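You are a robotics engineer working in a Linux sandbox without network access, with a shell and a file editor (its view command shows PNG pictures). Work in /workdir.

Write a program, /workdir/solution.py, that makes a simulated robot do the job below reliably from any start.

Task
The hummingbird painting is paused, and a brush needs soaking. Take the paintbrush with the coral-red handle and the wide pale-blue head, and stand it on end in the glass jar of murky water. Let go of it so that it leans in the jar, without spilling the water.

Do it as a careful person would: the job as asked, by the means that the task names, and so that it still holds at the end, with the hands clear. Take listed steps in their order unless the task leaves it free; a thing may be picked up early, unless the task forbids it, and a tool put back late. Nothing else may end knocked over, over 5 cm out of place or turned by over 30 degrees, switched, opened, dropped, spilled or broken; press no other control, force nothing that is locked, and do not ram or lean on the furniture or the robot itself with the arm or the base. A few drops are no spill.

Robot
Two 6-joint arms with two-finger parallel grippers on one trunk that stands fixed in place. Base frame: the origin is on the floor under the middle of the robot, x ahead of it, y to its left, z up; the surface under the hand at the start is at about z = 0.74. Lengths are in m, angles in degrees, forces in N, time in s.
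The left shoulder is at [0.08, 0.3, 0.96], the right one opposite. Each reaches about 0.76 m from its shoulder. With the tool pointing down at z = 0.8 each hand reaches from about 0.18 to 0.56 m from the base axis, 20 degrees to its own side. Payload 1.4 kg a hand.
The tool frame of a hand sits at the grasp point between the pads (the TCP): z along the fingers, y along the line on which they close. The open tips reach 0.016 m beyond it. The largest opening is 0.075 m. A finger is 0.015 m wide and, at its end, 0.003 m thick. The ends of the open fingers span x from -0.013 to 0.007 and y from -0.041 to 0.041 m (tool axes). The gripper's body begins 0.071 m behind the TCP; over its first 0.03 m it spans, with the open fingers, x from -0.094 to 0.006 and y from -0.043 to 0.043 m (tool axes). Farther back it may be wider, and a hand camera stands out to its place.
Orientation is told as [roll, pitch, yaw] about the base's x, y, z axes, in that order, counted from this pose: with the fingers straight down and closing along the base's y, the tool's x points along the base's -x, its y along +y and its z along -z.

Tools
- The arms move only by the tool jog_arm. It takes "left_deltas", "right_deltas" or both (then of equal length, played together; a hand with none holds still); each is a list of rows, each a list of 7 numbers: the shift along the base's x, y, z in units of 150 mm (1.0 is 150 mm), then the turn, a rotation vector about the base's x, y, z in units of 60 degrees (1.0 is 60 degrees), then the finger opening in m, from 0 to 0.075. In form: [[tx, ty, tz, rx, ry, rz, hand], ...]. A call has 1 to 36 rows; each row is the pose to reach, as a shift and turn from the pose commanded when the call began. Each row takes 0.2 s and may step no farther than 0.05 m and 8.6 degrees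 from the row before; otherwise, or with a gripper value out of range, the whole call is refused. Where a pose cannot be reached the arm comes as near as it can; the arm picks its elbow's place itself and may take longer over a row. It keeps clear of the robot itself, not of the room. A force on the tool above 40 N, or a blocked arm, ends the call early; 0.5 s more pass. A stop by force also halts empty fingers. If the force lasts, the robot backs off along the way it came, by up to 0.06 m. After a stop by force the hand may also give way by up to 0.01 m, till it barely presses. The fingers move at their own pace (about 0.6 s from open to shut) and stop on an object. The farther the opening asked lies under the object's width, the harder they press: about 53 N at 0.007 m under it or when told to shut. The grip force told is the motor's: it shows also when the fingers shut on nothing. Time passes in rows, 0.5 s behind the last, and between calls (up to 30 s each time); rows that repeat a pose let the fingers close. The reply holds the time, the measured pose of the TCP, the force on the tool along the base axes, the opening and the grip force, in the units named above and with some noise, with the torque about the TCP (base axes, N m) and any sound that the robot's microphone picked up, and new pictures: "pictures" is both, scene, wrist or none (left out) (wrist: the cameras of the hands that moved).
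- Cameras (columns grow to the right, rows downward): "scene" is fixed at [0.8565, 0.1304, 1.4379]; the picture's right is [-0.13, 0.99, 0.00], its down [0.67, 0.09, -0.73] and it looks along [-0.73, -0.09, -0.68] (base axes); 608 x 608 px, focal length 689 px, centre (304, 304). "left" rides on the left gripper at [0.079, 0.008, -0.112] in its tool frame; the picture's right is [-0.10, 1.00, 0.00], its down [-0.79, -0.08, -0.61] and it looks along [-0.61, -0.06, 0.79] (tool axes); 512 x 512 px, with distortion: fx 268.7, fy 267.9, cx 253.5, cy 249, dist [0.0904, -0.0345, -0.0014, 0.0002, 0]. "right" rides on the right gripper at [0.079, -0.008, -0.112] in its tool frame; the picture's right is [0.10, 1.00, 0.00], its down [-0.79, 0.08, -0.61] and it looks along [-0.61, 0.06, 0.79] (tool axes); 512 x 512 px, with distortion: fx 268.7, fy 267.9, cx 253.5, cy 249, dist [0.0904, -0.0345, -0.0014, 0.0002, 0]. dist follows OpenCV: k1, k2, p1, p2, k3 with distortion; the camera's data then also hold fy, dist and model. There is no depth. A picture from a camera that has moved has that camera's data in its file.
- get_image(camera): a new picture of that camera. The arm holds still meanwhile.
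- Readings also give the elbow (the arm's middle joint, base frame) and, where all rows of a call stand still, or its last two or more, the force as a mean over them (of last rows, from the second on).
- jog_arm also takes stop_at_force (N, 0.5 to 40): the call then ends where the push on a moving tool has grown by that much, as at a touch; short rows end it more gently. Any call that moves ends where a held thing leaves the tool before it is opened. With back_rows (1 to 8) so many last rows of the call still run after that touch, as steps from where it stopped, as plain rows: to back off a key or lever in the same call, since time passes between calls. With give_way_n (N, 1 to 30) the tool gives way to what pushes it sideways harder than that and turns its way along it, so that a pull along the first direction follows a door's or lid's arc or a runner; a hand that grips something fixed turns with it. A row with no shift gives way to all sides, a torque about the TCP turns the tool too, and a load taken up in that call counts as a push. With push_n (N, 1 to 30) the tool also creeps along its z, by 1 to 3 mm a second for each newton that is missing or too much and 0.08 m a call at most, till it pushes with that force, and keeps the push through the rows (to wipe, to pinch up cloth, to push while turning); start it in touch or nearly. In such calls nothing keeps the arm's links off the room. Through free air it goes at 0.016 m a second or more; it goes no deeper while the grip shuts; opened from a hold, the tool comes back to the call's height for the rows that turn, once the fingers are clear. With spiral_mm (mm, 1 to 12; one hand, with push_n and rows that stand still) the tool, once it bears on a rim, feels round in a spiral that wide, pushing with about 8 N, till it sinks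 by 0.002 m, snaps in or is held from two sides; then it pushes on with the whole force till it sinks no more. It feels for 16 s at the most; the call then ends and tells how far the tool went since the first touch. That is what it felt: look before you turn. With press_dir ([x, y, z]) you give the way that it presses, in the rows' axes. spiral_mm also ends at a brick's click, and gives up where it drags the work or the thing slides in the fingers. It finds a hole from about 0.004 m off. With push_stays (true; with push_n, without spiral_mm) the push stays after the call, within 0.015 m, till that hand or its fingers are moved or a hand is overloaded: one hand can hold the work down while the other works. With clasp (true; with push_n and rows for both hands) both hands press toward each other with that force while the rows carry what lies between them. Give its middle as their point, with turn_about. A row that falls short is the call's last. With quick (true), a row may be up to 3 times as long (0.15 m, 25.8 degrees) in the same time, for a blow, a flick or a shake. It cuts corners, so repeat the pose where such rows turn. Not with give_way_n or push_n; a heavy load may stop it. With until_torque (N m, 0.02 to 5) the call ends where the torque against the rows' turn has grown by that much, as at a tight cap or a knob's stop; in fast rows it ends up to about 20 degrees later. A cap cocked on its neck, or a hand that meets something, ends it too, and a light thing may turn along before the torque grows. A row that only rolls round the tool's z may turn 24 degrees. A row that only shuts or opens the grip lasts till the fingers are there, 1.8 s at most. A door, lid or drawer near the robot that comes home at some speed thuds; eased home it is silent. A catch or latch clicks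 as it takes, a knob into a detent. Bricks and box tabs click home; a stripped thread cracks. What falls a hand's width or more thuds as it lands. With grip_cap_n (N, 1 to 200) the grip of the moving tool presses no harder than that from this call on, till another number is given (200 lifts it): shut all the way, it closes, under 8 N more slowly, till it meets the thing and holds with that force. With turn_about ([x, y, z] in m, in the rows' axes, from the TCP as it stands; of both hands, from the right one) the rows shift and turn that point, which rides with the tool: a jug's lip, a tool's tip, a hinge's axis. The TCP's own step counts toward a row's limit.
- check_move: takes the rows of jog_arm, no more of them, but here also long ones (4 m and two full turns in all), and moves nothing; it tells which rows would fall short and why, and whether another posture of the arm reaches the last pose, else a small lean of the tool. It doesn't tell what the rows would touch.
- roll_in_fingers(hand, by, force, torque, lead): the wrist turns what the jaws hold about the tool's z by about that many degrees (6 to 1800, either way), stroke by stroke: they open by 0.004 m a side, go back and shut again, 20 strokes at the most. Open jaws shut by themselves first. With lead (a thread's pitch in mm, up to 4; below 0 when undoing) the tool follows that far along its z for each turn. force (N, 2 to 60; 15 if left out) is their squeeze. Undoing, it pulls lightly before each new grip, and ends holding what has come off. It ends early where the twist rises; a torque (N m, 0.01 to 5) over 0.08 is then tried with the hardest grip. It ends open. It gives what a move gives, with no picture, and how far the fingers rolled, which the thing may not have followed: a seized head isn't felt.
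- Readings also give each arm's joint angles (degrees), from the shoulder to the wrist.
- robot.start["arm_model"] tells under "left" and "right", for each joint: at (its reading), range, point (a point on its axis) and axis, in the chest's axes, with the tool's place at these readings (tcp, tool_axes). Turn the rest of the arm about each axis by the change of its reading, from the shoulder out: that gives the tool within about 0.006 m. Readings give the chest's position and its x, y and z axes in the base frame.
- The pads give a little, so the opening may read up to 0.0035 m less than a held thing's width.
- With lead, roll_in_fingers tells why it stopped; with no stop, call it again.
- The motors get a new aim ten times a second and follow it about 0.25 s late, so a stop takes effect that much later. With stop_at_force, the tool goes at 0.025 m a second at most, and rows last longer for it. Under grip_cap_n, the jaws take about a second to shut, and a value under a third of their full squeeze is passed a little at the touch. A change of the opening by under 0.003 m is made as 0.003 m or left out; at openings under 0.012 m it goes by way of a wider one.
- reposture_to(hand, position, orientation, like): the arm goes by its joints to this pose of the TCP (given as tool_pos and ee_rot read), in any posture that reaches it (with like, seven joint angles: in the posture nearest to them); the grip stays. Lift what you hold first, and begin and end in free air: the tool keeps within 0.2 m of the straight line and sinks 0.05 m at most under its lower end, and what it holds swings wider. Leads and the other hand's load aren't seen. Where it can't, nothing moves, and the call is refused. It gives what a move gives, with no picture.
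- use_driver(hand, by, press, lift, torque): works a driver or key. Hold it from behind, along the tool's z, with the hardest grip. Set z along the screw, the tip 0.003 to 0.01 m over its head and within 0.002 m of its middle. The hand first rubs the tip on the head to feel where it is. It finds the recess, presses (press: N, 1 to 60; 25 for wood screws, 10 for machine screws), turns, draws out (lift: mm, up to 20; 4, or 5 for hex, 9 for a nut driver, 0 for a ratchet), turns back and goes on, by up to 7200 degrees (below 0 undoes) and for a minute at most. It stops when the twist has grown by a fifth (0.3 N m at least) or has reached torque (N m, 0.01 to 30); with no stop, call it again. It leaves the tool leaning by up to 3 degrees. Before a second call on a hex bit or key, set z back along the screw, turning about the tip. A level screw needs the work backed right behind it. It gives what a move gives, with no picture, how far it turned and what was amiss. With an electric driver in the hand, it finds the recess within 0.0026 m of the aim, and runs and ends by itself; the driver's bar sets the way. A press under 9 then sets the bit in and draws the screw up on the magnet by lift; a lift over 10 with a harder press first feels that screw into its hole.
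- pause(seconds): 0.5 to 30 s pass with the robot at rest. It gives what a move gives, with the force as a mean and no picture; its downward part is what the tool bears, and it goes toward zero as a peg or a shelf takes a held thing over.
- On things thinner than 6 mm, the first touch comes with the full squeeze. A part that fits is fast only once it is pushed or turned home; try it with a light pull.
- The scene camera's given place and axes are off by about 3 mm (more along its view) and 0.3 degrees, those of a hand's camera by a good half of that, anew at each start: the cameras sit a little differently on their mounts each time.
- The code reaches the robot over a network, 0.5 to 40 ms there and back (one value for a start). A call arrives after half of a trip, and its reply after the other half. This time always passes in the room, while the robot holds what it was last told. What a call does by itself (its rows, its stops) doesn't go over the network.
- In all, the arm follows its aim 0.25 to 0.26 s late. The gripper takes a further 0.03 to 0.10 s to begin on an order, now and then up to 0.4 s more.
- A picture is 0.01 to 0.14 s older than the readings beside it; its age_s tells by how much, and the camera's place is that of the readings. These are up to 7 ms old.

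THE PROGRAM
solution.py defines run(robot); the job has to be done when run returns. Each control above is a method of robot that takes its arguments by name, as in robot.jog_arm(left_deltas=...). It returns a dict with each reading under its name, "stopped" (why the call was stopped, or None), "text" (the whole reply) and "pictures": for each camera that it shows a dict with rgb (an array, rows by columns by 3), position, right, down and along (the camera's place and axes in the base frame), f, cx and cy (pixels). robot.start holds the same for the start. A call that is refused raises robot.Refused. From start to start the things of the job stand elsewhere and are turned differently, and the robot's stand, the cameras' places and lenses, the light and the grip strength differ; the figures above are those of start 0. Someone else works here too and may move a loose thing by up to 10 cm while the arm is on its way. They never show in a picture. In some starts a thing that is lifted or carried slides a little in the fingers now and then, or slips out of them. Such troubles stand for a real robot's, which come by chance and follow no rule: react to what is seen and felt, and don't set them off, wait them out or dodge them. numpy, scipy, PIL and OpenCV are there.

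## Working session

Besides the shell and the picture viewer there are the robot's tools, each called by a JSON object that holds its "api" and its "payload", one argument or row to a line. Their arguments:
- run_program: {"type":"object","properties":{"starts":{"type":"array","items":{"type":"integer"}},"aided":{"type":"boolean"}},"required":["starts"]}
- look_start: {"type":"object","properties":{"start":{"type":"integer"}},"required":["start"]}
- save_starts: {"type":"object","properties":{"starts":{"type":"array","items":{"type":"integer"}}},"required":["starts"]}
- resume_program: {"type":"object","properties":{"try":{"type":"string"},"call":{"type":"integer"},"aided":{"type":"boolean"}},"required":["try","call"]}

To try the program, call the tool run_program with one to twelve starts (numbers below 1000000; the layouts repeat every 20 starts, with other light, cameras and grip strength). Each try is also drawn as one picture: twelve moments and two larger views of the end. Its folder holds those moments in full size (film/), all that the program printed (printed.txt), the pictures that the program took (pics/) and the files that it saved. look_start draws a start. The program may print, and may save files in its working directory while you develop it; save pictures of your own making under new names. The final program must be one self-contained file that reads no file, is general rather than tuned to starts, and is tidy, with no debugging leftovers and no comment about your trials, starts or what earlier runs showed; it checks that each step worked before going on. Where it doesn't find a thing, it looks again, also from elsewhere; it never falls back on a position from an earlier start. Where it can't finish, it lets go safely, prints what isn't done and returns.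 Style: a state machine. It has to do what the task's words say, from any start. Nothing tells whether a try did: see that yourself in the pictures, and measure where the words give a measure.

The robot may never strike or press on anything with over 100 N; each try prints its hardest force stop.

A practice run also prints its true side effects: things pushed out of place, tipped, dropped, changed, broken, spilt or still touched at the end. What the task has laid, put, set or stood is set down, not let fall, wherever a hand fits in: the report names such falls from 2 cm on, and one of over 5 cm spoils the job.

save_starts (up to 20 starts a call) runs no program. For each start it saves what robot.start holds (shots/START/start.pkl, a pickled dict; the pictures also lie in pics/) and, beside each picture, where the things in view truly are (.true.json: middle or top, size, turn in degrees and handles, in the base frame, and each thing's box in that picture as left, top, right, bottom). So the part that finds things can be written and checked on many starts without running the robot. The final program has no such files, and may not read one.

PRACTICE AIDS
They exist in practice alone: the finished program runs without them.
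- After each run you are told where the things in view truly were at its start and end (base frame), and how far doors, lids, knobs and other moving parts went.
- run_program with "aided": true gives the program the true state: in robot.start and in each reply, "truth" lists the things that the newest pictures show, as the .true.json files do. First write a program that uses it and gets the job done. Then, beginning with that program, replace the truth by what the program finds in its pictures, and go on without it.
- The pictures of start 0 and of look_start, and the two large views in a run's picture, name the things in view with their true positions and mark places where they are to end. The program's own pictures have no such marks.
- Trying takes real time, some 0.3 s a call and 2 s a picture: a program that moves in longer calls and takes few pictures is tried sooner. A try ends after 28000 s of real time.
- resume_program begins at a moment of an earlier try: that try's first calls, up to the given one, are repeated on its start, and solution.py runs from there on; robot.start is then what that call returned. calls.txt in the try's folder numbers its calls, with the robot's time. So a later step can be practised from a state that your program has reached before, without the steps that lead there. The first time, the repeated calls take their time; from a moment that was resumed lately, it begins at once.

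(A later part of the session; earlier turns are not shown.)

```bash
cd /workdir && cat dev/p1_see.py
```

```text
# ---------------------------------------------------------------- perception

# Edges measured in a picture: the places on a model that they belong to, their
# pixels, and the picture direction in which each one pins the model down.
Marks = namedtuple("Marks", "places pixels directions")
Sighting = namedtuple("Sighting", "view thing score marks")


class View:
    """One picture, with its camera and, for a hand's camera, the hand's state."""

    def __init__(self, name, picture, tool=None, opening=None):
        self.name, self.tool, self.rgb = name, tool, picture["rgb"]
        self.position = np.array(picture["position"])
        self.axes = np.array([picture[key] for key in ("right", "down", "along")])
        self.focal = np.array([picture["f"], picture.get("fy", picture["f"])])
        self.centre = np.array([picture["cx"], picture["cy"]])
        self.distortion = picture.get("dist", np.zeros(5))
        smooth = cv2.GaussianBlur(self.rgb.astype(np.float32), (0, 0), 0.7)
        red, green, blue = cv2.split(np.log(smooth + 15))
        # Log colour ratios ignore brightness; wood and grey are both near zero in coral.
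        self.coral = red - green - 0.6 * (green - blue)
        self.bluish = blue - red
        self.glassy = 1.5 * (green + blue) - 2 * red
        self.open = np.ones(red.shape, np.float32)
        if tool is not None:
            self._mask_gripper(opening)

    def _mask_gripper(self, opening):
        finger = np.array([[0.002, 0, 0.017], [0.002, 0.004, 0.017], [0.008, 0, -0.06],
                           [0.008, 0.03, -0.06], [-0.06, 0, -0.06], [-0.06, 0.03, -0.06]])
        body = np.array(list(product((-0.094, 0.008), (-0.052, 0.052), (-0.062, -0.125))))
        for part in [(finger + Y * opening / 2) * (1, side, 1) for side in (1, -1)] + [body]:
            outline = self.project(self.tool.to_base(part)).astype(np.int32)
            cv2.fillConvexPoly(self.open, cv2.convexHull(outline), 0)

    def project(self, points):
        seen = (points - self.position) @ self.axes.T
        flat = seen[..., :2] / np.maximum(seen[..., 2:], 1e-4)
        k1, k2, _, _, k3 = self.distortion
        r2 = np.minimum((flat ** 2).sum(axis=-1, keepdims=True), 2.0)
        return flat * (1 + r2 * (k1 + r2 * (k2 + r2 * k3))) * self.focal + self.centre

    def sample(self, channel, points):
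        """The channel at a grid of points, and where these are in open view."""
        pixels = np.clip(self.project(points), -1e4, 1e4).astype(np.float32)
        values = cv2.remap(channel, pixels, None, cv2.INTER_LINEAR, borderMode=cv2.BORDER_REPLICATE)
        return values, cv2.remap(self.open, pixels, None, cv2.INTER_NEAREST) > 0


def plane_grid(origin, first, second, reach, cell):
    a, b = (np.arange(-round(r / cell), round(r / cell) + 1) * cell for r in reach)
    return origin + a[:, None, None] * first + b[None, :, None] * second


def ridges(view, channel, grid, width, full):
    """From 0 to 1, how much things narrower than width cells stand out."""
    values, visible = view.sample(channel, grid)
    disc = cv2.getStructuringElement(cv2.MORPH_ELLIPSE, (width, width))
    contrast = cv2.morphologyEx(values, cv2.MORPH_TOPHAT, disc)
    return np.clip(contrast / full, 0, 1) * visible


def mean_at_offsets(features, offsets):
    """For each cell, the mean of the features, each taken at its offset from the cell."""
    total = np.zeros_like(features[0])
    rows, columns = total.shape
    for feature, (i, j) in zip(features, np.round(offsets).astype(int)):
        total[max(-i, 0):rows - max(i, 0), max(-j, 0):columns - max(j, 0)] += \
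            feature[max(i, 0):rows + min(i, 0), max(j, 0):columns + min(j, 0)]
    return total / len(offsets)


def strongest(scores, window):
    index = np.unravel_index(np.argmax(np.where(window, scores, -np.inf)), scores.shape)
    return scores[index], index


def peak_centre(profile, coordinates):
    """The middle of the profile's highest hump."""
    humps, _ = ndimage.label(profile >= 0.5 * profile.max())
    weights = (profile - 0.49 * profile.max()) * (humps == humps[np.argmax(profile)])
    return weights @ coordinates / weights.sum()


def search_brush(view, guess, across, reach, swing):
    """Look for the brush in the plane through guess that holds across.

    Its ferrule may lie within reach (along, across) of the guess's, and it may
    be turned by up to swing degrees.
    """
    cell, origin = 0.002, guess.at(FERRULE_END)
    grid = plane_grid(origin, guess.axis, across, np.add(reach, BRUSH_LENGTH - FERRULE_END), cell)
    window = (np.abs((grid - origin) @ np.array([guess.axis, across]).T) <= reach).all(axis=-1)
    coral = ridges(view, view.coral, grid, 9, 0.3)
    blue = np.multiply(*view.sample(view.bluish, grid)).clip(-1.5, 0.5)
    gold = 0.25 * (ridges(view, -view.bluish, grid, 11, 0.4) - blue) - 0.6 * coral
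    parts = ((coral, np.linspace(FERRULE_END + 0.002, BRUSH_LENGTH - 0.004, 26)),
             (gold, np.linspace(HEAD_END + 0.004, FERRULE_END - 0.003, 8)),
             (0.25 * blue, np.linspace(0.005, HEAD_END - 0.005, 3)))
    matches = []
    for angle in np.radians(np.arange(-swing, swing + 1, 2.5)):
        way = np.array([np.cos(angle), np.sin(angle)])
        scores = sum(mean_at_offsets([feature] * len(places), np.outer(places - FERRULE_END, way) / cell)
                     for feature, places in parts)
        matches.append((*strongest(scores, window), way @ [guess.axis, across]))
    score, index, axis = max(matches, key=lambda match: match[0])
    brush = Brush(grid[index] - FERRULE_END * axis, axis)
    across = np.cross(np.cross(guess.axis, across), axis)
    marks = measure_brush(view, brush, across) if score > 0.3 else None
    return marks and Sighting(view, brush, score, marks)


def measure_brush(view, brush, across):
    """Mark the handle's centre line and the ends of handle and ferrule."""
    places, offsets = np.arange(-0.02, 0.215, 0.001), np.arange(-0.011, 0.0111, 0.0005)
    grid = brush.at(places)[:, None] + offsets[:, None] * across
    coral, visible = view.sample(view.coral, grid)
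    flanks = np.maximum(coral[:, :4].mean(axis=1), coral[:, -4:].mean(axis=1))
    contrast, visible = coral - flanks[:, None], visible[:, 18:-18].all(axis=1)
    centres = []
    for start in np.arange(FERRULE_END + 0.004, BRUSH_LENGTH - 0.01, 0.008):
        rows = (places >= start) & (places < start + 0.008)
        if visible[rows].all() and contrast[rows].mean(axis=0).max() > 0.15:
            centres.append((start + 0.004, peak_centre(contrast[rows].mean(axis=0), offsets)))
    if len(centres) < 4:
        return None
    line = np.polyfit(*np.transpose(centres), 1)
    core = np.abs(offsets - np.polyval(line, places)[:, None]) <= 0.001
    if not core.any(axis=1).all():
        return None

    def along_core(values):
        return (values * core).sum(axis=1) / core.sum(axis=1)

    def pixel(place, offset):
        return view.project(brush.at(place) + offset * across)

    tangent = unit(pixel(0.12, np.polyval(line, 0.12)) - pixel(0.07, np.polyval(line, 0.07)))
    marks = [(place, pixel(place, offset), tangent[::-1] * (1, -1)) for place, offset in centres]
    ends = ((FERRULE_END, along_core(coral), 0.2, 0.012),
            (HEAD_END, -along_core(view.sample(view.bluish, grid)[0]), 0.4, 0.012),
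            (BRUSH_LENGTH, -along_core(contrast), 0.12, 0.02))
    for place, profile, least, slack in ends:
        rise = 7.5 * ndimage.gaussian_filter1d(profile, 3, order=1)
        rise *= np.abs(places - place) < slack
        if rise.max() > least and ndimage.binary_erosion(visible, iterations=4)[np.argmax(rise)]:
            found = peak_centre(rise, places)
            marks.append((place, pixel(found, np.polyval(line, found)), tangent))
    return Marks(*map(np.array, zip(*marks)))


def search_jar(view, guess, reach):
    """Look for the jar's rim within reach (x, y) of guess, at the rim's height.

    The threads below the rim blur one of its edges, so the edge that faces away
    from the camera is used: the inner one in front, the outer one behind.
    """
    cell, origin = 0.0015, level(guess) + RIM_Z * UP
    grid = plane_grid(origin, X, Y, np.add(reach, 0.05), cell)
    glassy, visible = view.sample(view.glassy, grid)
    visible = ndimage.binary_erosion(visible, iterations=2)
    slopes = np.stack([ndimage.gaussian_filter(glassy, 1, order) for order in ((1, 0), (0, 1))], -1)
    away = unit(level(grid - view.position))[..., :2].astype(np.float32)
    azimuths = np.linspace(0, 2 * np.pi, 48, endpoint=False)
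    spokes = heading(azimuths)
    edges = [np.clip(-(slopes @ spoke) * np.sign(away @ spoke) / 0.12, -0.3, 1) * visible
             for spoke in spokes[:, :2].astype(np.float32)]
    window = (np.abs(grid - origin)[..., :2] <= reach).all(axis=-1)
    # A hand's camera is not quite where it is read to be, which scales and squashes the ring.
    factors = (1.0,) if view.tool is None else (0.88, 0.94, 1.0, 1.06, 1.12)
    sight, matches = unit(level(origin - view.position)), []
    for size, stretch in product(factors, factors):
        ring = size * RIM_RADIUS * (spokes + (stretch - 1) * np.outer(spokes @ sight, sight))
        matches.append((*strongest(mean_at_offsets(edges, ring[:, :2] / cell), window), ring))
    score, index, ring = max(matches, key=lambda match: match[0])
    sight = unit(level(grid[index] - view.position))
    centre = grid[index] - RIM_WIDTH / 2 * sight
    marks = measure_rim(view, centre, ring, azimuths, np.sign(spokes @ sight))
    return marks and Sighting(view, centre, score, marks)


def measure_rim(view, centre, ring, azimuths, sides):
    offsets = np.arange(-0.007, 0.0071, 0.0004)
    outwards = unit(ring) * sides[:, None]
    spots = centre + ring[:, None] + (offsets[:, None] + RIM_WIDTH / 2) * outwards[:, None]
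    glassy, visible = view.sample(view.glassy, spots)
    falls = -ndimage.gaussian_filter1d(glassy, 1.5, order=1) * np.exp(-(offsets / 0.004) ** 2)
    outline = view.project(centre + ring)
    normals = unit(np.roll(outline, 1, axis=0) - np.roll(outline, -1, axis=0))[:, ::-1] * (1, -1)
    pixels = view.project(centre + ring + outwards * np.array(
        [[peak_centre(fall, offsets) if fall.max() > 0 else 0] for fall in falls]))
    good = visible.all(axis=1) & (falls.max(axis=1) > 0.015)
    return Marks(azimuths[good], pixels[good], normals[good]) if good.sum() >= 20 else None


def misfit(sighting, points, hand_error=np.zeros(6)):
    """Pixel distances between marks and model points.

    hand_error holds the shift and turn by which the camera's hand is truly off.
    """
    view, marks = sighting.view, sighting.marks
    if view.tool is not None:
        pivot = view.tool.position
        points = pivot + (points - pivot - hand_error[:3]) @ turn(hand_error[3:])
    return ((view.project(points) - marks.pixels) * marks.directions).sum(axis=1)


def solve(residuals, spreads):
    """Robustly fit parameters that are expected to lie within spreads of zero."""
    def cost(scaled):
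        errors = residuals(scaled * spreads)
        return np.r_[errors / (1 + (errors / 1.5) ** 2) ** 0.25, scaled]

    return least_squares(cost, np.zeros(len(spreads)), max_nfev=40).x * spreads


def fit_lying_brush(sighting):
    """The brush on the table, in the frame that the sighting's camera is read in."""
    seen, middle = sighting.thing, BRUSH_LENGTH / 2

    def model(p):
        axis = unit(seen.axis + p[3] * np.cross(UP, seen.axis) + p[4] * UP)
        return Brush(seen.at(middle) + p[:3] - middle * axis, axis)

    height, slope = (0.001, 0.005) if sighting.view.tool is None else (0.012, 0.05)
    return model(solve(lambda p: misfit(sighting, model(p).at(sighting.marks.places)),
                       np.array([0.03, 0.03, height, 0.2, slope])))


def rim_points(jar, sighting):
    return jar + RIM_RADIUS * heading(sighting.marks.places)


def fit_jar(sighting):
    """The centre of the jar's rim."""
    def residuals(p):
        return misfit(sighting, rim_points(sighting.thing + (p[0], p[1], 0), sighting), p[2:])

    p = solve(residuals, np.r_[0.05, 0.05, HAND_ERROR])
    return sighting.thing + (p[0], p[1], 0)


def find_lying_brush(view, near=None):
    """The brush on the table, anywhere or close to where it is expected, or None."""
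    if near is None:
        anywhere = Brush(WORK_CENTRE + LYING_Z * UP - FERRULE_END * X, X)
        sighting, least = search_brush(view, anywhere, Y, WORK_REACH, 180), 1.1
    else:
        sighting, least = search_brush(view, near, unit(np.cross(UP, near.axis)), (0.05, 0.05), 25), 0.6
    return fit_lying_brush(sighting) if sighting and sighting.score > least else None


def find_jar(view):
    sighting = search_jar(view, WORK_CENTRE, WORK_REACH)
    return fit_jar(sighting) if sighting and sighting.score > 0.72 else None


def sight_brush(view, guess, slack, swing):
    """The brush in the air near guess, unless the camera sees it nearly end-on."""
    across = np.cross(guess.axis, unit(guess.at(BRUSH_LENGTH / 2) - view.position))
    if np.linalg.norm(across) < 0.45:
        return None
    sighting = search_brush(view, guess, unit(across), slack, swing)
    return sighting if sighting and sighting.score > 0.45 else None


def sight_jar(view, guess, slack):
    sighting = search_jar(view, guess, (slack, slack))
    return sighting if sighting and sighting.score > 0.65 else None


def fit_scene(brush, jar, brush_sightings, jar_sightings, hold=None):
    """Fit brush and jar to all cameras at once, along with each hand's true pose.

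    hold is the hand, its pose and the brush in its tool frame, if the brush is
    held. Returns the brush, the jar and the hands' errors.
    """
    def unpack(p):
        axis = turn(p[3:6]) @ brush.axis
        return (Brush(brush.at(GRIP_PLACE) + p[:3] - GRIP_PLACE * axis, axis), jar + (p[6], p[7], 0),
                {"left": p[8:14], "right": p[14:20], "scene": np.zeros(6)})

    def residuals(p):
        new_brush, new_jar, errors = unpack(p)
        parts = [misfit(s, new_brush.at(s.marks.places), errors[s.view.name]) for s in brush_sightings]
        parts += [0.5 * misfit(s, rim_points(new_jar, s), errors[s.view.name]) for s in jar_sightings]
        if hold:
            hand, pose, held = hold
            parts.append(grip_misfit(new_brush.seen_from(pose.corrected(errors[hand])), held))
        return np.concatenate(parts)

    return unpack(solve(residuals, np.r_[[0.05] * 3, [0.5] * 3, 0.05, 0.05, HAND_ERROR, HAND_ERROR]))


def grip_misfit(brush, held):
    """How far a brush in the tool frame is from lying between the pads as it did."""
    place = brush.place_of(PINCH)
    return np.r_[(brush.at(place) - PINCH) / (0.003, 0.002, 0.003),
                 (brush.axis - held.axis) / (0.08, 0.05, 0.08),
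                 (place - held.place_of(PINCH)) / 0.01]


def possible_things(view):
    """Where the picture shows more than the wooden floor and dark metal."""
    hue, saturation, value = cv2.split(cv2.cvtColor(
        cv2.GaussianBlur(view.rgb, (0, 0), 1).astype(np.float32), cv2.COLOR_RGB2HSV))
    wood = (hue > 8) & (hue < 42) & (saturation > 0.33)
    dark = value < 0.65 * np.median(value[wood]) if wood.any() else wood
    return ndimage.binary_opening(~(wood | dark), np.ones((5, 5)))
```

```bash
cd /workdir && cat dev/p2_arm.py dev/p3_plan.py
```

```text
# ---------------------------------------------------------------------- arms

def other(hand):
    return HANDS[1 - HANDS.index(hand)]


class Trouble(Exception):
    """A motion was stopped or could not be made."""


class Arm:
    """Closed-form kinematics and a ball model of one arm.

    Joint vectors are (azimuth, shoulder, elbow, wrist pitch, wrist swing, roll)
    in radians. All methods take arrays of poses or joint vectors as well.
    """

    SHOULDER_OUT, UPPER_ARM, FOREARM, WRIST_LINK = 0.02, 0.264, 0.2523, 0.074
    ELBOW_BEND = np.radians(13.77)
    WRIST_TO_TCP = np.array([0.044, 0.0, 0.1663])
    LIMITS = np.radians([148, 88, 175, 88, 88, 118])
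    # x, y, z and radius in the tool frame, with the fingers about 0.03 m apart.
    HAND_BALLS = np.array(
        [[x, side * y, z, radius] for side in (1, -1) for x, y, z, radius in (
            (-0.004, 0.016, 0.000, 0.010), (-0.010, 0.020, -0.025, 0.016),
            (-0.018, 0.024, -0.052, 0.020), (-0.015, 0.024, -0.082, 0.023),
            (-0.045, 0.024, -0.082, 0.023), (-0.074, 0.024, -0.085, 0.023))]
        + [[-0.044, 0, -0.13, 0.04], [0.03, 0, -0.135, 0.015], [0.079, 0, -0.112, 0.018]])
    CAMERA_BALL = [len(HAND_BALLS) - 1]
    RADII = np.r_[HAND_BALLS[:, 3], 0.042, 0.036, 0.045, 0.04, 0.04, 0.04, 0.05]

    def __init__(self, name, start):
        points = np.add(start["arm_model"][name]["point"], start["chest position"])
        self.name, self.side = name, np.sign(points[0, 1])
        self.base = level(points[0]) + points[1, 2] * UP

    def joints(self, pose):
        """The joint vector for a pose, and its margin to the arm's limits in degrees."""
        wrist = pose.position + pose.axes @ -self.WRIST_TO_TCP - self.base
        azimuth = np.arctan2(wrist[..., 1], wrist[..., 0])
        out, y, z = heading(azimuth), pose.axes[..., 1], pose.axes[..., 2]
        swing = np.arcsin(np.clip(np.cross(out, z)[..., 2], -1, 1))
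        dip = np.arctan2((z * out).sum(-1), z[..., 2]) % (2 * np.pi)
        unrolled = self._unrolled(out, dip, swing)
        roll = np.arctan2(-(y * unrolled[..., 0]).sum(-1), (y * unrolled[..., 1]).sum(-1))
        far = (wrist * out).sum(-1) - self.SHOULDER_OUT - self.WRIST_LINK * np.sin(dip)
        high = wrist[..., 2] - self.WRIST_LINK * np.cos(dip)
        span, a, b = np.hypot(far, high), self.UPPER_ARM, self.FOREARM
        bend = np.arccos(np.clip((span ** 2 - a ** 2 - b ** 2) / (2 * a * b), -1, 1))
        shoulder = np.arctan2(far, high) - np.arctan2(b * np.sin(bend), a + b * np.cos(bend))
        elbow = bend + self.ELBOW_BEND
        joints = np.stack([azimuth, shoulder, elbow, dip - shoulder - elbow, swing, roll], axis=-1)
        margin = np.degrees(self.LIMITS - np.abs(joints)).min(axis=-1)
        return joints, np.minimum(margin, 500 * (a + b - span))

    def pose(self, joints):
        return self._chain(joints)[0]

    def balls(self, joints):
        """Centres of the balls that cover hand, wrist and forearm."""
        pose, elbow, pitch, wrist, out, dip = self._chain(joints)
        hand = pose.position[..., None, :] + self.HAND_BALLS[:, :3] @ np.swapaxes(pose.axes, -1, -2)
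        motor = wrist + 0.06 * self._link(out, dip - np.pi / 2)
        arm = [wrist, motor] + [pitch + share * (elbow - pitch) for share in np.linspace(0, 1, 5)]
        return np.concatenate([hand, np.stack(arm, axis=-2)], axis=-2)

    def _chain(self, joints):
        azimuth, shoulder, bend, tilt, swing, roll = np.moveaxis(joints, -1, 0)
        out, dip = heading(azimuth), shoulder + bend + tilt
        elbow = self.base + self.SHOULDER_OUT * out + self.UPPER_ARM * self._link(out, shoulder)
        pitch = elbow + self.FOREARM * self._link(out, shoulder + bend - self.ELBOW_BEND)
        wrist = pitch + self.WRIST_LINK * self._link(out, dip)
        rolled = np.stack([heading(roll), heading(roll + np.pi / 2), 0 * out + UP], axis=-1)
        axes = self._unrolled(out, dip, swing) @ rolled
        return Pose(wrist + axes @ self.WRIST_TO_TCP, axes), elbow, pitch, wrist, out, dip

    @staticmethod
    def _link(out, from_upright):
        return np.sin(from_upright)[..., None] * out + np.cos(from_upright)[..., None] * UP

    def _unrolled(self, out, dip, swing):
        link, normal = self._link(out, dip), np.cross(UP, out)
        cos, sin = np.cos(swing)[..., None], np.sin(swing)[..., None]
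        y, z = cos * normal - sin * link, cos * link + sin * normal
        return np.stack([np.cross(y, z), y, z], axis=-1)


class Rig:
    """The robot's controls and its newest readings."""

    def __init__(self, robot):
        self.robot, self.reading = robot, robot.start
        self.arms = {hand: Arm(hand, robot.start) for hand in HANDS}
        self.openings = {hand: self.width(hand) for hand in HANDS}

    def pose(self, hand):
        angles = Rotation.from_euler("xyz", self.reading[f"{hand}_ee_rot"], degrees=True)
        return Pose(np.array(self.reading[f"{hand}_tool_pos"]), angles.as_matrix() * (-1, 1, -1))

    def width(self, hand):
        return self.reading[f"{hand}_gripper_width"]

    def balls(self, hand):
        arm = self.arms[hand]
        return arm.balls(arm.joints(self.pose(hand))[0])

    def upward_force(self, hand):
        return self.reading[f"{hand}_ft_force"][2]

    def look(self, camera):
        picture = self.robot.get_image(camera=camera)["pictures"][camera]
        if camera == "scene":
            return View(camera, picture)
        return View(camera, picture, self.pose(camera), self.width(camera))

    def follow(self, hand, path, step=0.03):
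        """Go through the poses of path, in rows no longer than step."""
        poses = [self.pose(hand)]
        for goal in path:
            start = poses[-1]
            shift, spin = goal.position - start.position, turn_between(start.axes, goal.axes)
            count = int(max(np.linalg.norm(shift) / step, np.degrees(np.linalg.norm(spin)) / 7.5)) + 1
            poses += [Pose(start.position + share * shift, turn(share * spin) @ start.axes)
                      for share in np.arange(1, count + 1) / count]
        for first in range(0, len(poses) - 1, 22):
            origin = poses[first]
            self._jog(hand, [(pose.position - origin.position, turn_between(origin.axes, pose.axes))
                             for pose in poses[first + 1:first + 23]])

    def shift(self, hand, shift):
        self.follow(hand, [self.pose(hand).shifted(shift)], step=0.015)

    def grip(self, hand, opening):
        self.openings[hand] = opening
        self._jog(hand, [(np.zeros(3), np.zeros(3))])

    def _jog(self, hand, steps):
        rows = [[*(shift / 0.15).tolist(), *(np.degrees(spin) / 60).tolist(), self.openings[hand]]
                for shift, spin in steps]
        try:
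            self.reading = self.robot.jog_arm(**{f"{hand}_deltas": rows})
        except self.robot.Refused as refusal:
            raise Trouble(f"a move was refused: {refusal}") from refusal
        if self.reading["stopped"]:
            raise Trouble(f"a move was stopped: {self.reading['stopped']}")


# ------------------------------------------------------------------ planning

# tilt leans the fingers towards the brush's head; side is +1 if the head lies
# on the camera's side of the hand and -1 if it lies on the other.
Grasp = namedtuple("Grasp", "hand place tilt side")
# spot is where to lay the brush down for a second grasp, or None to go straight to the jar.
Plan = namedtuple("Plan", "room grasp spot")


def grasp_pose(grasp, brush, facing=-UP):
    """The tool pose that holds the brush, the fingers pointing as nearly as they can along facing."""
    across = unit(facing - (facing * brush.axis).sum(-1, keepdims=True) * brush.axis)
    cos, sin = np.cos(np.radians(grasp.tilt)), np.sin(np.radians(grasp.tilt))
    x, z = -grasp.side * (cos * brush.axis + sin * across), cos * across - sin * brush.axis
    axes = np.stack([x, np.cross(z, x), z], axis=-1)
    return Pose(brush.at(grasp.place) - axes @ PINCH, axes)


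def aimed_pose(position, azimuth, tilt):
    """The tool pose whose fingers swing up from straight down by tilt, towards azimuth (degrees)."""
    return Pose(np.array(position),
                Rotation.from_euler("yz", (180 - tilt, azimuth), degrees=True).as_matrix())


def brush_in_jar(arm, jar, stage):
    """The brush at a stage of WAY_IN, and the way it leans: away from the arm."""
    offset, height = WAY_IN[stage]
    away = unit(level(jar - arm.base))
    return Brush(level(jar) + offset * away + height * UP, np.cos(LEAN) * UP + np.sin(LEAN) * away), away


class Clutter:
    """The space over the table that no picture has shown to be empty."""

    CELL, CORNER, SHAPE = 0.015, np.array([0.11, -0.6, TABLE_Z + 0.015]), (48, 81, 14)
    LAYERS = 8  # the things on the table are no taller than this many cells

    def __init__(self):
        self.cells = self.CORNER + self.CELL * np.moveaxis(np.indices(self.SHAPE), 0, -1)
        self.empty = np.zeros(self.SHAPE, bool)
        self.empty[:, :, self.LAYERS:] = True
        self.empty[self.cells[..., 0] < SHELF[1, 0] + 0.04] = True

    def carve(self, view, robot_balls):
        hidden = possible_things(view).astype(np.uint8)
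        for centre, radius in robot_balls:
            depth = (centre - view.position) @ view.axes[2]
            if depth > radius:
                cv2.circle(hidden, view.project(centre).astype(int), int(radius / depth * view.focal[0]), 1, -1)
        error = view.focal[0] * (0.012 if view.tool is None else 0.07)
        gap = cv2.distanceTransform(1 - hidden, cv2.DIST_L2, 3)
        gaps, visible = view.sample(gap, self.cells.reshape(self.SHAPE[0], -1, 3))
        self.empty |= ((gaps > error) & visible).reshape(self.SHAPE)

    def distance_field(self, jar):
        """Distance to the nearest cell that may hold a standing thing other than the jar."""
        filled = ~self.empty & (np.linalg.norm(level(self.cells - jar), axis=-1) > 0.075)
        filled &= np.cumsum(filled, axis=2) >= 0.7 * np.arange(1, self.SHAPE[2] + 1)
        return ndimage.distance_transform_edt(~filled, sampling=self.CELL)


class Planner:
    """Chooses grasps and paths by their room: the spare distance (m) to obstacles and joint limits."""

    ENOUGH = 0.02

    def __init__(self, rig, jar, clutter):
        self.rig, self.jar, self.field = rig, jar, clutter.distance_field(jar)

    def gaps(self, centres, radii):
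        """Spare distance from balls to the jar, the robot's shelf and the clutter."""
        to_jar = np.hypot(np.maximum(np.linalg.norm(level(centres - self.jar), axis=-1) - JAR_RADIUS, 0),
                          np.maximum(centres[..., 2] - RIM_Z, 0))
        to_shelf = np.linalg.norm(centres - np.clip(centres, *SHELF), axis=-1)
        index = np.moveaxis((centres - Clutter.CORNER) / Clutter.CELL, -1, 0)
        to_clutter = ndimage.map_coordinates(self.field, index, order=1, mode="nearest")
        return (np.minimum(np.minimum(to_jar, to_shelf) - 0.015, to_clutter) - radii).min(axis=-1)

    def room(self, hand, pose, obstacles=True):
        arm = self.rig.arms[hand]
        joints, margin = arm.joints(pose)
        room = np.minimum(0.002 * (margin - 6), self.ENOUGH)
        room = np.where(margin < 2, room - 0.1, room)
        return np.minimum(room, self.gaps(arm.balls(joints), arm.RADII)) if obstacles else room

    def room_to_pick(self, grasp, brush):
        pose = grasp_pose(grasp, brush)
        return np.min([self.room(grasp.hand, pose.shifted(share * LOOK_HEIGHT * UP))
                       for share in (0, 0.5, 1)], axis=0)

    def room_to_insert(self, grasp):
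        arm = self.rig.arms[grasp.hand]
        first, last = (grasp_pose(grasp, *brush_in_jar(arm, self.jar, stage)) for stage in (0, -1))
        joints, _ = arm.joints(last)
        return min(self.room(grasp.hand, first.shifted(0.03 * UP)), self.room(grasp.hand, last, False),
                   self.gaps(arm.balls(joints)[arm.CAMERA_BALL], arm.RADII[arm.CAMERA_BALL]))

    def plan(self, brush):
        finals = [Grasp(hand, GRIP_PLACE, tilt, 1) for tilt in (15, 8, 0) for hand in HANDS]
        finals = {grasp: self.room_to_insert(grasp) for grasp in finals}
        direct = max((Plan(min(room, self.room_to_pick(grasp, brush)), grasp, None)
                      for grasp, room in finals.items()), key=lambda plan: plan.room)
        if direct.room >= 0:
            return direct
        spots, room = self.spots()
        room = np.minimum(room, np.max([np.minimum(self.room_to_pick(grasp, spots), to_insert)
                                        for grasp, to_insert in finals.items()], axis=0) - 0.008)
        spots, room = Brush(spots.tip[room > -0.02], spots.axis[room > -0.02]), room[room > -0.02]
        effort = (0.03 * np.linalg.norm(spots.at(0.09) - brush.at(0.09), axis=-1)
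                  - 0.002 * spots.axis @ brush.axis)
        best, best_merit = direct, direct.room - 0.03
        for choice in product(HANDS, (0.085, 0.1, GRIP_PLACE), (0, 10, -10), (1, -1)):
            grasp = Grasp(*choice)
            to_pick = self.room_to_pick(grasp, brush)
            if to_pick > -0.05 and len(room):
                to_lay = np.minimum(room, self.room_to_pick(grasp, spots))
                merit = np.minimum(to_pick, to_lay) + 0.3 * (to_pick + to_lay) - effort - 1e-4 * abs(grasp.tilt)
                i = np.argmax(merit)
                if merit[i] > best_merit:
                    best_merit = merit[i]
                    best = Plan(min(to_pick, to_lay[i]), grasp, Brush(spots.tip[i], spots.axis[i]))
        return best

    def spots(self):
        """Ways to lay the brush down well inside the table's front edge, and their room."""
        x, y, azimuth = np.reshape(np.meshgrid(np.arange(0.36, 0.49, 0.03), np.arange(-0.15, 0.16, 0.03),
                                               np.radians(np.arange(0, 360, 15))), (3, -1))
        axis = heading(azimuth)
        spots = Brush(np.stack([x, y, 0 * x + LYING_Z], axis=-1) - BRUSH_LENGTH / 2 * axis, axis)
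        points = np.swapaxes(spots.at(np.linspace(0, BRUSH_LENGTH, 9)), 0, 1)
        return spots, np.minimum(self.gaps(points, 0.02), points[..., 0].min(axis=1) - 0.28)

    def route(self, hand, goal, held=None):
        """A path to goal: up, across by the joints, and down, rising no more than is needed."""
        arm, start, best = self.rig.arms[hand], self.rig.pose(hand), (-np.inf, None)
        for lifts in sorted(product((0, 0.03, 0.06, 0.1, 0.14, 0.18), repeat=2), key=sum):
            (first, last), margins = zip(*(arm.joints(pose.shifted(lift * UP))
                                           for pose, lift in zip((start, goal), lifts)))
            if any(lift > 0 and margin < 3 for lift, margin in zip(lifts, margins)):
                continue
            joints = np.linspace(first, last, 3 + int(np.abs(last - first).sum() / 0.13))
            poses = [Pose(*pose) for pose in zip(*arm.pose(joints))]
            centres, radii = arm.balls(joints), arm.RADII
            if held:
                load = [held.carried_by(pose).at(np.linspace(0, BRUSH_LENGTH, 9)) for pose in poses]
                centres, radii = np.concatenate([centres, load], axis=1), np.r_[radii, [0.012] * 9]
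            room = min(self.gaps(centres, radii).min(), self.gap_to_other_arm(hand, centres, radii),
                       (centres[..., 2] - radii).min() - TABLE_Z - 0.015)
            if room > best[0] + 0.002:
                best = room, poses + [goal]
            if room > 0.01:
                break
        return best[1]

    def gap_to_other_arm(self, hand, centres, radii):
        others = self.rig.balls(other(hand))
        distances = np.linalg.norm(centres[..., None, :] - others, axis=-1)
        return (distances - radii[:, None] - Arm.RADII).min() - 0.025

    def watch_pose(self, holder):
        """Where the free hand's camera sees brush and jar from the side of the lean."""
        hand, options = other(holder), []
        arm, away = self.rig.arms[hand], self.jar - self.rig.arms[holder].base
        for apart, distance in product(range(45, 100, 5), (0.18, 0.21)):
            azimuth = np.arctan2(away[1], away[0]) - arm.side * np.radians(apart)
            pose = aimed_pose(level(self.jar) - distance * heading(azimuth) + (RIM_Z + 1.17 * distance) * UP,
                              np.degrees(azimuth), 43)
            room = min(self.room(hand, pose),
                       self.gap_to_other_arm(hand, arm.balls(arm.joints(pose)[0]), arm.RADII))
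            options.append((room - 1e-4 * abs(apart - 80) - 0.1 * distance, pose))
        return max(options, key=lambda option: option[0])[1]
```

```bash
cd /workdir && cat dev/x_base.py dev/x2.py dev/t_find.py dev/t_plan.py dev/mont.py; ls runs/003_start0 runs/003_start0/pics | head -80; cat runs/003_start0/calls.txt | head -70
```

```text
import numpy as np, cv2, pickle
from scipy.spatial.transform import Rotation as Rot
UP=np.array([0,0,1.])
def ik(side,p,R):
    B=np.array([0.06,0.3*side,0.96])
    W=p-R@np.array([0.044,0,0.1663])
    a1=np.arctan2(W[1]-B[1],W[0]-B[0]); e=np.array([np.cos(a1),np.sin(a1),0]); n=np.cross(UP,e)
    z=R[:,2]; a6=np.arcsin(np.clip(z@n,-1,1)); phi=np.arctan2(z@e,z[2])%(2*np.pi)
    d=np.sin(phi)*e+np.cos(phi)*UP
    y0=n*np.cos(a6)-d*np.sin(a6); x0=np.cross(y0,z)
    a7=np.arctan2(-R[:,1]@x0,R[:,1]@y0)
    P=W-0.074*d-B-0.02*e; r,h=P@e,P[2]; L=np.hypot(r,h); l1,l2=0.264,0.2523
    c=min(1,(L*L-l1*l1-l2*l2)/(2*l1*l2))
    b=np.arccos(c); a2=np.arctan2(r,h)-np.arctan2(l2*np.sin(b),l1+l2*np.cos(b)); a4=b+np.radians(13.77)
    q=np.degrees([a1,a2,a4,phi-a2-a4,a6,a7])
    m=min(118-q[1],q[1]+88,175-q[2],(l1+l2-L)*1000/2,88-abs(q[3]),88-abs(q[4]),118-abs(q[5]))
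    return q,m
def fk(side,q):
    a1,a2,a4,a5,a6,a7=np.radians(q); e=np.array([np.cos(a1),np.sin(a1),0]); n=np.cross(UP,e)
    D=lambda a:np.sin(a)*e+np.cos(a)*UP
    d=D(a2+a4+a5); W=np.array([0.06,0.3*side,0.96])+0.02*e+0.264*D(a2)+0.2523*D(a2+a4-np.radians(13.77))+0.074*d
    z=d*np.cos(a6)+n*np.sin(a6); y0=n*np.cos(a6)-d*np.sin(a6); x0=np.cross(y0,z)
    y=y0*np.cos(a7)-x0*np.sin(a7); R=np.array([np.cross(y,z),y,z]).T
    return W+R@np.array([0.044,0,0.1663]),R
def frame(u,zhint,s,alpha):
    w=zhint-(zhint@u)*u; w/=np.linalg.norm(w); a=np.radians(alpha)
    z=np.sin(a)*u+np.cos(a)*w; x=s*(np.cos(a)*u-np.sin(a)*w)
    return np.array([x,np.cross(z,x),z]).T
class X:
    def __init__(s,robot): s.robot=robot; s.r=robot.start; s.op={'left':0.075,'right':0.075}; s.log=[]; s.truth={}; s.note(s.r,'start')
    def note(s,r,tag):
        for t in r.get('truth') or []: s.truth[t['name']]=t
        s.log.append((tag,r))
    def pose(s,h): return np.array(s.r[h+'_tool_pos']),Rot.from_euler('xyz',s.r[h+'_ee_rot'],degrees=True).as_matrix()@np.diag([-1,1,-1.])
    def jog(s,h,rows,tag='',**kw):
        s.r=s.robot.jog_arm(**{h+'_deltas':[list(map(float,x)) for x in rows]},**kw); s.note(s.r,tag); r=s.r
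        print(tag,'t',r['time_s'],r[h+'_tool_pos'],r[h+'_ee_rot'],'F',r[h+'_ft_force'],'w',r[h+'_gripper_width'],r[h+'_gripper_force'],r['stopped'])
    def go(s,h,p,R,tag='',op=None,joint=True,step=0.03,**kw):
        if op is not None: s.op[h]=op
        sd=1 if h=='left' else -1; p0,R0=s.pose(h); q0,_=ik(sd,p0,R0); q1,m=ik(sd,p,R)
        dr=Rot.from_matrix(R@R0.T).as_rotvec()
        n=int(min(35,max(2,np.linalg.norm(p-p0)/step*1.3,abs(q1-q0).sum()/7 if joint else np.degrees(np.linalg.norm(dr))/5)))
        rows=[]
        for t in np.arange(1,n+1)/n:
            if joint: a,A=fk(sd,q0+(q1-q0)*t); v=Rot.from_matrix(A@R0.T).as_rotvec()
            else: a=p0+(p-p0)*t; v=dr*t
            rows.append([*((a-p0)/0.15),*(v/np.radians(60)),s.op[h]])
        s.jog(h,rows,tag,**kw); a,A=s.pose(h)
        print('    margin %.0f err mm'%m,((a-p)*1000).round(1),'deg',np.degrees(Rot.from_matrix(A@R.T).as_rotvec()).round(1))
    def grip(s,h,op,tag='',**kw):
        s.op[h]=op; s.jog(h,[[0]*6+[op]],tag,**kw)
    def pic(s,c,tag):
        r=s.robot.get_image(camera=c); s.note(r,tag); return r
    def save(s): pickle.dump(s.log,open('log.pkl','wb'))
class Y(X):
    def __init__(s,robot):
        super().__init__(robot); s.cmd={h:s.pose(h) for h in('left','right')}
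    def go(s,h,p,R,tag='',op=None,joint=True,step=0.035,**kw):
        if op is not None: s.op[h]=op
        sd=1 if h=='left' else -1; p0,R0=s.cmd[h]; q0,_=ik(sd,p0,R0); q1,m=ik(sd,p,R)
        dr=Rot.from_matrix(R@R0.T).as_rotvec()
        n=int(min(35,max(1,np.linalg.norm(p-p0)/step*1.3+1,abs(q1-q0).sum()/7 if joint else np.degrees(np.linalg.norm(dr))/5)))
        rows=[]
        for t in np.arange(1,n+1)/n:
            if joint: a,A=fk(sd,q0+(q1-q0)*t); v=Rot.from_matrix(A@R0.T).as_rotvec()
            else: a=p0+(p-p0)*t; v=dr*t
            rows.append([*((a-p0)/0.15),*(v/np.radians(60)),s.op[h]])
        s.jog(h,rows,tag,**kw); s.cmd[h]=(p,R); a,A=s.pose(h)
        print('    margin %.0f err mm'%m,((a-p)*1000).round(1),'deg',np.degrees(Rot.from_matrix(A@R.T).as_rotvec()).round(1))
def aim(az,tilt):
    f=np.array([np.cos(az),np.sin(az),0]); t=np.radians(tilt); z=f*np.sin(t)-UP*np.cos(t); y=np.cross(UP,f)
    return np.array([np.cross(y,z),y,z]).T
def run(robot):
    x=Y(robot)
    try: go(x)
    finally: x.save(); print('\n'*40)
def brush(x):
    b=x.truth['wide paintbrush']
    u=np.array([np.cos(np.radians(b['yaw'])),np.sin(np.radians(b['yaw'])),0]); g=np.array(b['centre'])-0.033*u; g[2]=0.74
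    return g,u
def show(x): b=x.truth['wide paintbrush']; print('   brush',b['centre'],b['yaw'],b['tilt'],b['foot_top_z'],x.truth['water jar']['centre'])
def go(x):
    for h,sd in(('left',1),('right',-1)):
        x.go(h,np.array([0.33,0.3*sd,1.08]),aim(np.radians(0),15),'survey',op=0.0,pictures='wrist')
        x.go(h,np.array([0.32,0.13*sd,1.08]),aim(np.radians(-25*sd),15),'survey',pictures='wrist')
        x.go(h,np.array([0.28,0.36*sd,1.05]),aim(np.radians(10*sd),10),'park')
    x.pic('scene','survey')
    g,u=brush(x); j=np.array(x.truth['water jar']['centre']); best=[]
    for h,sd in(('left',1),('right',-1)):
        f=j-np.array([0.06,0.3*sd,0]); f[2]=0; f/=np.linalg.norm(f); be=np.radians(18); v=-UP*np.cos(be)-f*np.sin(be)
        for al in(0,10,20):
            R=frame(u,-UP,1,al); R2=frame(v,f,1,al); tip=j*[1,1,0]+[0,0,0.75]-0.015*f
            best.append((min(15,ik(sd,g+0.016*UP,R)[1],ik(sd,g+0.12*UP,R)[1],ik(sd,tip-0.24*v,R2)[1])+al/100,h,sd,al,R,R2,tip,v))
    m,h,sd,al,R,R2,tip,v=max(best,key=lambda b:b[0]); print(m,h,al); o='left' if h=='right' else 'right'
    x.go(h,g+0.2*UP,R,'above',op=0.04)
    x.go(h,g+0.12*UP+0.03*u,R,'look',op=0.04,joint=False,pictures='wrist')
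    for k in range(3):
        g,u=brush(x); g=g-R[:,2]*0.016
        x.go(h,g+(0.04,0.03,0.016)[k]*UP,R,'near',op=0.03,joint=False,pictures='wrist')
    p=x.cmd[h][0]; last=x.pose(h)[0][2]; slow=0
    for i in range(14):
        p=p-0.002*UP; x.go(h,p,R,'down',joint=False); z=x.pose(h)[0][2]
        slow=slow+1 if last-z<0.0008 else 0; last=z
        if slow>=2: break
    x.go(h,p+0.003*UP,R,'ease',joint=False,pictures='wrist')
    x.grip(h,0.0,'shut',pictures='wrist'); show(x)
    x.go(h,g+0.05*UP,R,'lift',joint=False,pictures='both'); show(x)
    x.go(h,g+0.2*UP,R,'lift2',joint=False,pictures='wrist'); show(x)
    R=R2; off=R[:,2]*0.013
    x.go(h,tip-0.24*v-off,R,'hover',pictures='wrist'); show(x)
    d=j-np.array([0.06,-0.3*sd,0]); az=np.arctan2(d[1],d[0]); f=np.array([np.cos(az),np.sin(az),0])
    x.go(o,j*[1,1,0]-0.18*f+0.99*UP,aim(az,50),'observe',op=0.075,pictures='both'); show(x)
    for k in(0.18,0.13):
        x.go(h,tip-k*v-off,R,'in',joint=False,pictures='both'); x.pic(o,'in'); show(x)
    x.grip(h,0.04,'open',pictures='wrist'); show(x)
    p,_=x.cmd[h]
    x.go(h,p-0.07*R[:,2]+0.03*UP,R,'back',joint=False,pictures='both'); x.pic(o,'end'); show(x)
import sys,pickle,time,json; sys.path.insert(0,'/workdir/dev')
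exec(''.join(open(f'/workdir/dev/{n}.py').read() for n in('p0_head','p1_see')))
from kin import truth
def tool(r,h): return Pose(np.array(r[h+'_tool_pos']),Rotation.from_euler('xyz',r[h+'_ee_rot'],degrees=True).as_matrix()@np.diag([-1,1,-1.]))
def view(r,c): return View(c,r['pictures'][c]) if c=='scene' else View(c,r['pictures'][c],tool(r,c),r[c+'_gripper_width'])
if __name__=='__main__':
  for s in range(int(sys.argv[1]),int(sys.argv[2])):
    d=pickle.load(open(f'/workdir/shots/{s}/start.pkl','rb')); t=truth(s); b=t['wide paintbrush']; line=f'{s:2d}'; t0=time.time()
    for c in('scene','left','right'):
        v=view(d,c); S=search_brush(v,Brush(WORK_CENTRE+LYING_Z*UP-FERRULE_END*X,X),Y,WORK_REACH,180); line+=' |'
        if S:
            B=fit_lying_brush(S); e=np.linalg.norm(B.at(0.0925)[:2]-b['centre'][:2])*1000
            line+=f" B{S.score:.2f} {e:3.0f}mm {angle_between(level(-B.axis),heading(np.radians(b['yaw']))):3.0f}d {''.join(k if p in S.marks.places else '-' for k,p in zip('hft',(HEAD_END,FERRULE_END,BRUSH_LENGTH)))}"
        else: line+=' '*21
        S=search_jar(v,WORK_CENTRE,WORK_REACH)
        line+=f" J{S.score:.2f} {np.linalg.norm(fit_jar(S)[:2]-t['water jar']['centre'][:2])*1000:3.0f}mm" if S else ' '*12
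    print(line,'%.1fs'%(time.time()-t0))
from t_find import *
exec(''.join(open(f'/workdir/dev/{n}.py').read() for n in('p2_arm','p3_plan')))
class FR: pass
def setup(s):
    d=pickle.load(open(f'/workdir/shots/{s}/start.pkl','rb')); r=FR(); r.start=d; return d,Rig(r),truth(s)
def true_brush(b):
    t=np.radians(b['tilt']); u=heading(np.radians(b['yaw']))*np.cos(t)-UP*np.sin(t); return Brush(np.array(b['centre'])+0.0925*u,-u)
def px(p): return (int((0.6-p[1])*330),int((0.8-p[0])*330))
if __name__=='__main__':
    ims=[]
    for s in range(20):
        d,rig,t=setup(s); C=Clutter(); t0=time.time()
        for c in('scene','left','right'):
            C.carve(view(d,c),[b for h in HANDS if h!=c for b in zip(rig.balls(h),Arm.RADII)])
        jar=level(np.array(t['water jar']['centre']))+RIM_Z*UP; B=true_brush(t['wide paintbrush']); P=Planner(rig,jar,C); p=P.plan(B)
        q=''
        if p.spot: p2=P.plan(p.spot); q=f"-> {p.spot.at(0.09)[:2].round(2)} turn {angle_between(p.spot.axis,B.axis):.0f} then {p2.room*1000:.0f} {tuple(p2.grasp)} {p2.spot is None}"
        print(s,f'{p.room*1000:.0f}',tuple(p.grasp),q,'%.1fs'%(time.time()-t0))
        im=np.full((230,400,3),255,np.uint8); H=(P.field==0).sum(2)
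        for i,j in zip(*np.nonzero(H)): cv2.circle(im,px(C.cells[i,j,0]),3,(int(230-25*H[i,j]),)*3,-1)
        for n,th in t.items():
            if n.startswith(('bottle of','pot of','water')): cv2.circle(im,px(th['centre']),int(th['size'][0]*165),(0,160,0),1)
        for b,col in((B,(0,0,255)),(p.spot,(255,0,0))):
            if b: cv2.line(im,px(b.tip),px(b.at(.185)),col,1); cv2.circle(im,px(b.tip),3,col,-1)
        cv2.putText(im,str(s),(190,20),0,.6,(255,0,255),2); cv2.rectangle(im,(0,0),(399,229),(0,0,0)); ims.append(im)
    cv2.imwrite('/tmp/a.png',np.vstack([np.hstack(ims[i:i+4]) for i in range(0,20,4)]))
    a=rig.arms['left']; q,_=a.joints(rig.pose('left')); print(a.pose(q).position-rig.pose('left').position,abs(a.pose(q).axes-rig.pose('left').axes).max(),aimed_pose([0,0,0],0,30).axes.round(2))
import sys
from PIL import Image, ImageDraw
def mont(files,out,cols=4,size=400,crop=None):
    rows=(len(files)+cols-1)//cols; ims=[Image.open(f).convert('RGB') for f in files]
    if crop: ims=[i.crop(crop) for i in ims]
    h=int(size*ims[0].height/ims[0].width)
    M=Image.new('RGB',(cols*size,rows*h))
    for i,(f,im) in enumerate(zip(files,ims)):
        im=im.resize((size,h),Image.LANCZOS); ImageDraw.Draw(im).text((3,3),'/'.join(f.split('/')[-3::2]),fill=(255,255,0)); M.paste(im,(i%cols*size,i//cols*h))
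    M.save(out)
if __name__=='__main__':
    a=sys.argv[1:]; crop=None
    if ',' in a[2]: crop=tuple(map(int,a.pop(2).split(',')))
    mont(a[2:],'/tmp/a.png',int(a[0]),int(a[1]),crop)
runs/003_start0:
calls.txt
film
film.png
log.pkl
pics
printed.txt
solution.py

runs/003_start0/pics:
000_left.json
000_left.png
000_right.json
000_right.png
000_scene.json
000_scene.png
001_left.json
001_left.png
002_left.json
002_left.png
005_right.json
005_right.png
006_right.json
006_right.png
009_scene.json
009_scene.png
012_right.json
012_right.png
013_right.json
013_right.png
014_right.json
014_right.png
015_right.json
015_right.png
024_right.json
024_right.png
026_right.json
026_right.png
027_right.json
027_right.png
027_scene.json
027_scene.png
028_right.json
028_right.png
029_right.json
029_right.png
031_left.json
031_left.png
031_scene.json
031_scene.png
032_right.json
032_right.png
032_scene.json
032_scene.png
033_left.json
033_left.png
034_right.json
034_right.png
034_scene.json
034_scene.png
035_left.json
035_left.png
036_right.json
036_right.png
037_right.json
037_right.png
037_scene.json
037_scene.png
038_left.json
038_left.png
1 1.2 s jog_arm
2 3.5 s jog_arm
3 7.0 s jog_arm
4 8.4 s jog_arm
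5 10.7 s jog_arm
6 14.2 s jog_arm
7 14.2 s get_image
8 20.4 s jog_arm
9 21.7 s jog_arm
10 22.8 s jog_arm
11 23.8 s jog_arm
12 24.7 s jog_arm
13 25.4 s jog_arm
14 26.1 s jog_arm
15 26.9 s jog_arm
16 27.6 s jog_arm
17 28.3 s jog_arm
18 29.0 s jog_arm
19 29.8 s jog_arm
20 30.5 s jog_arm
21 31.4 s jog_arm
22 32.3 s jog_arm
23 34.1 s jog_arm
24 41.0 s jog_arm
25 45.9 s jog_arm
26 47.1 s jog_arm
27 47.1 s get_image
28 48.0 s jog_arm
29 48.1 s get_image
30 49.2 s jog_arm
31 50.6 s jog_arm
32 50.6 s get_image
```

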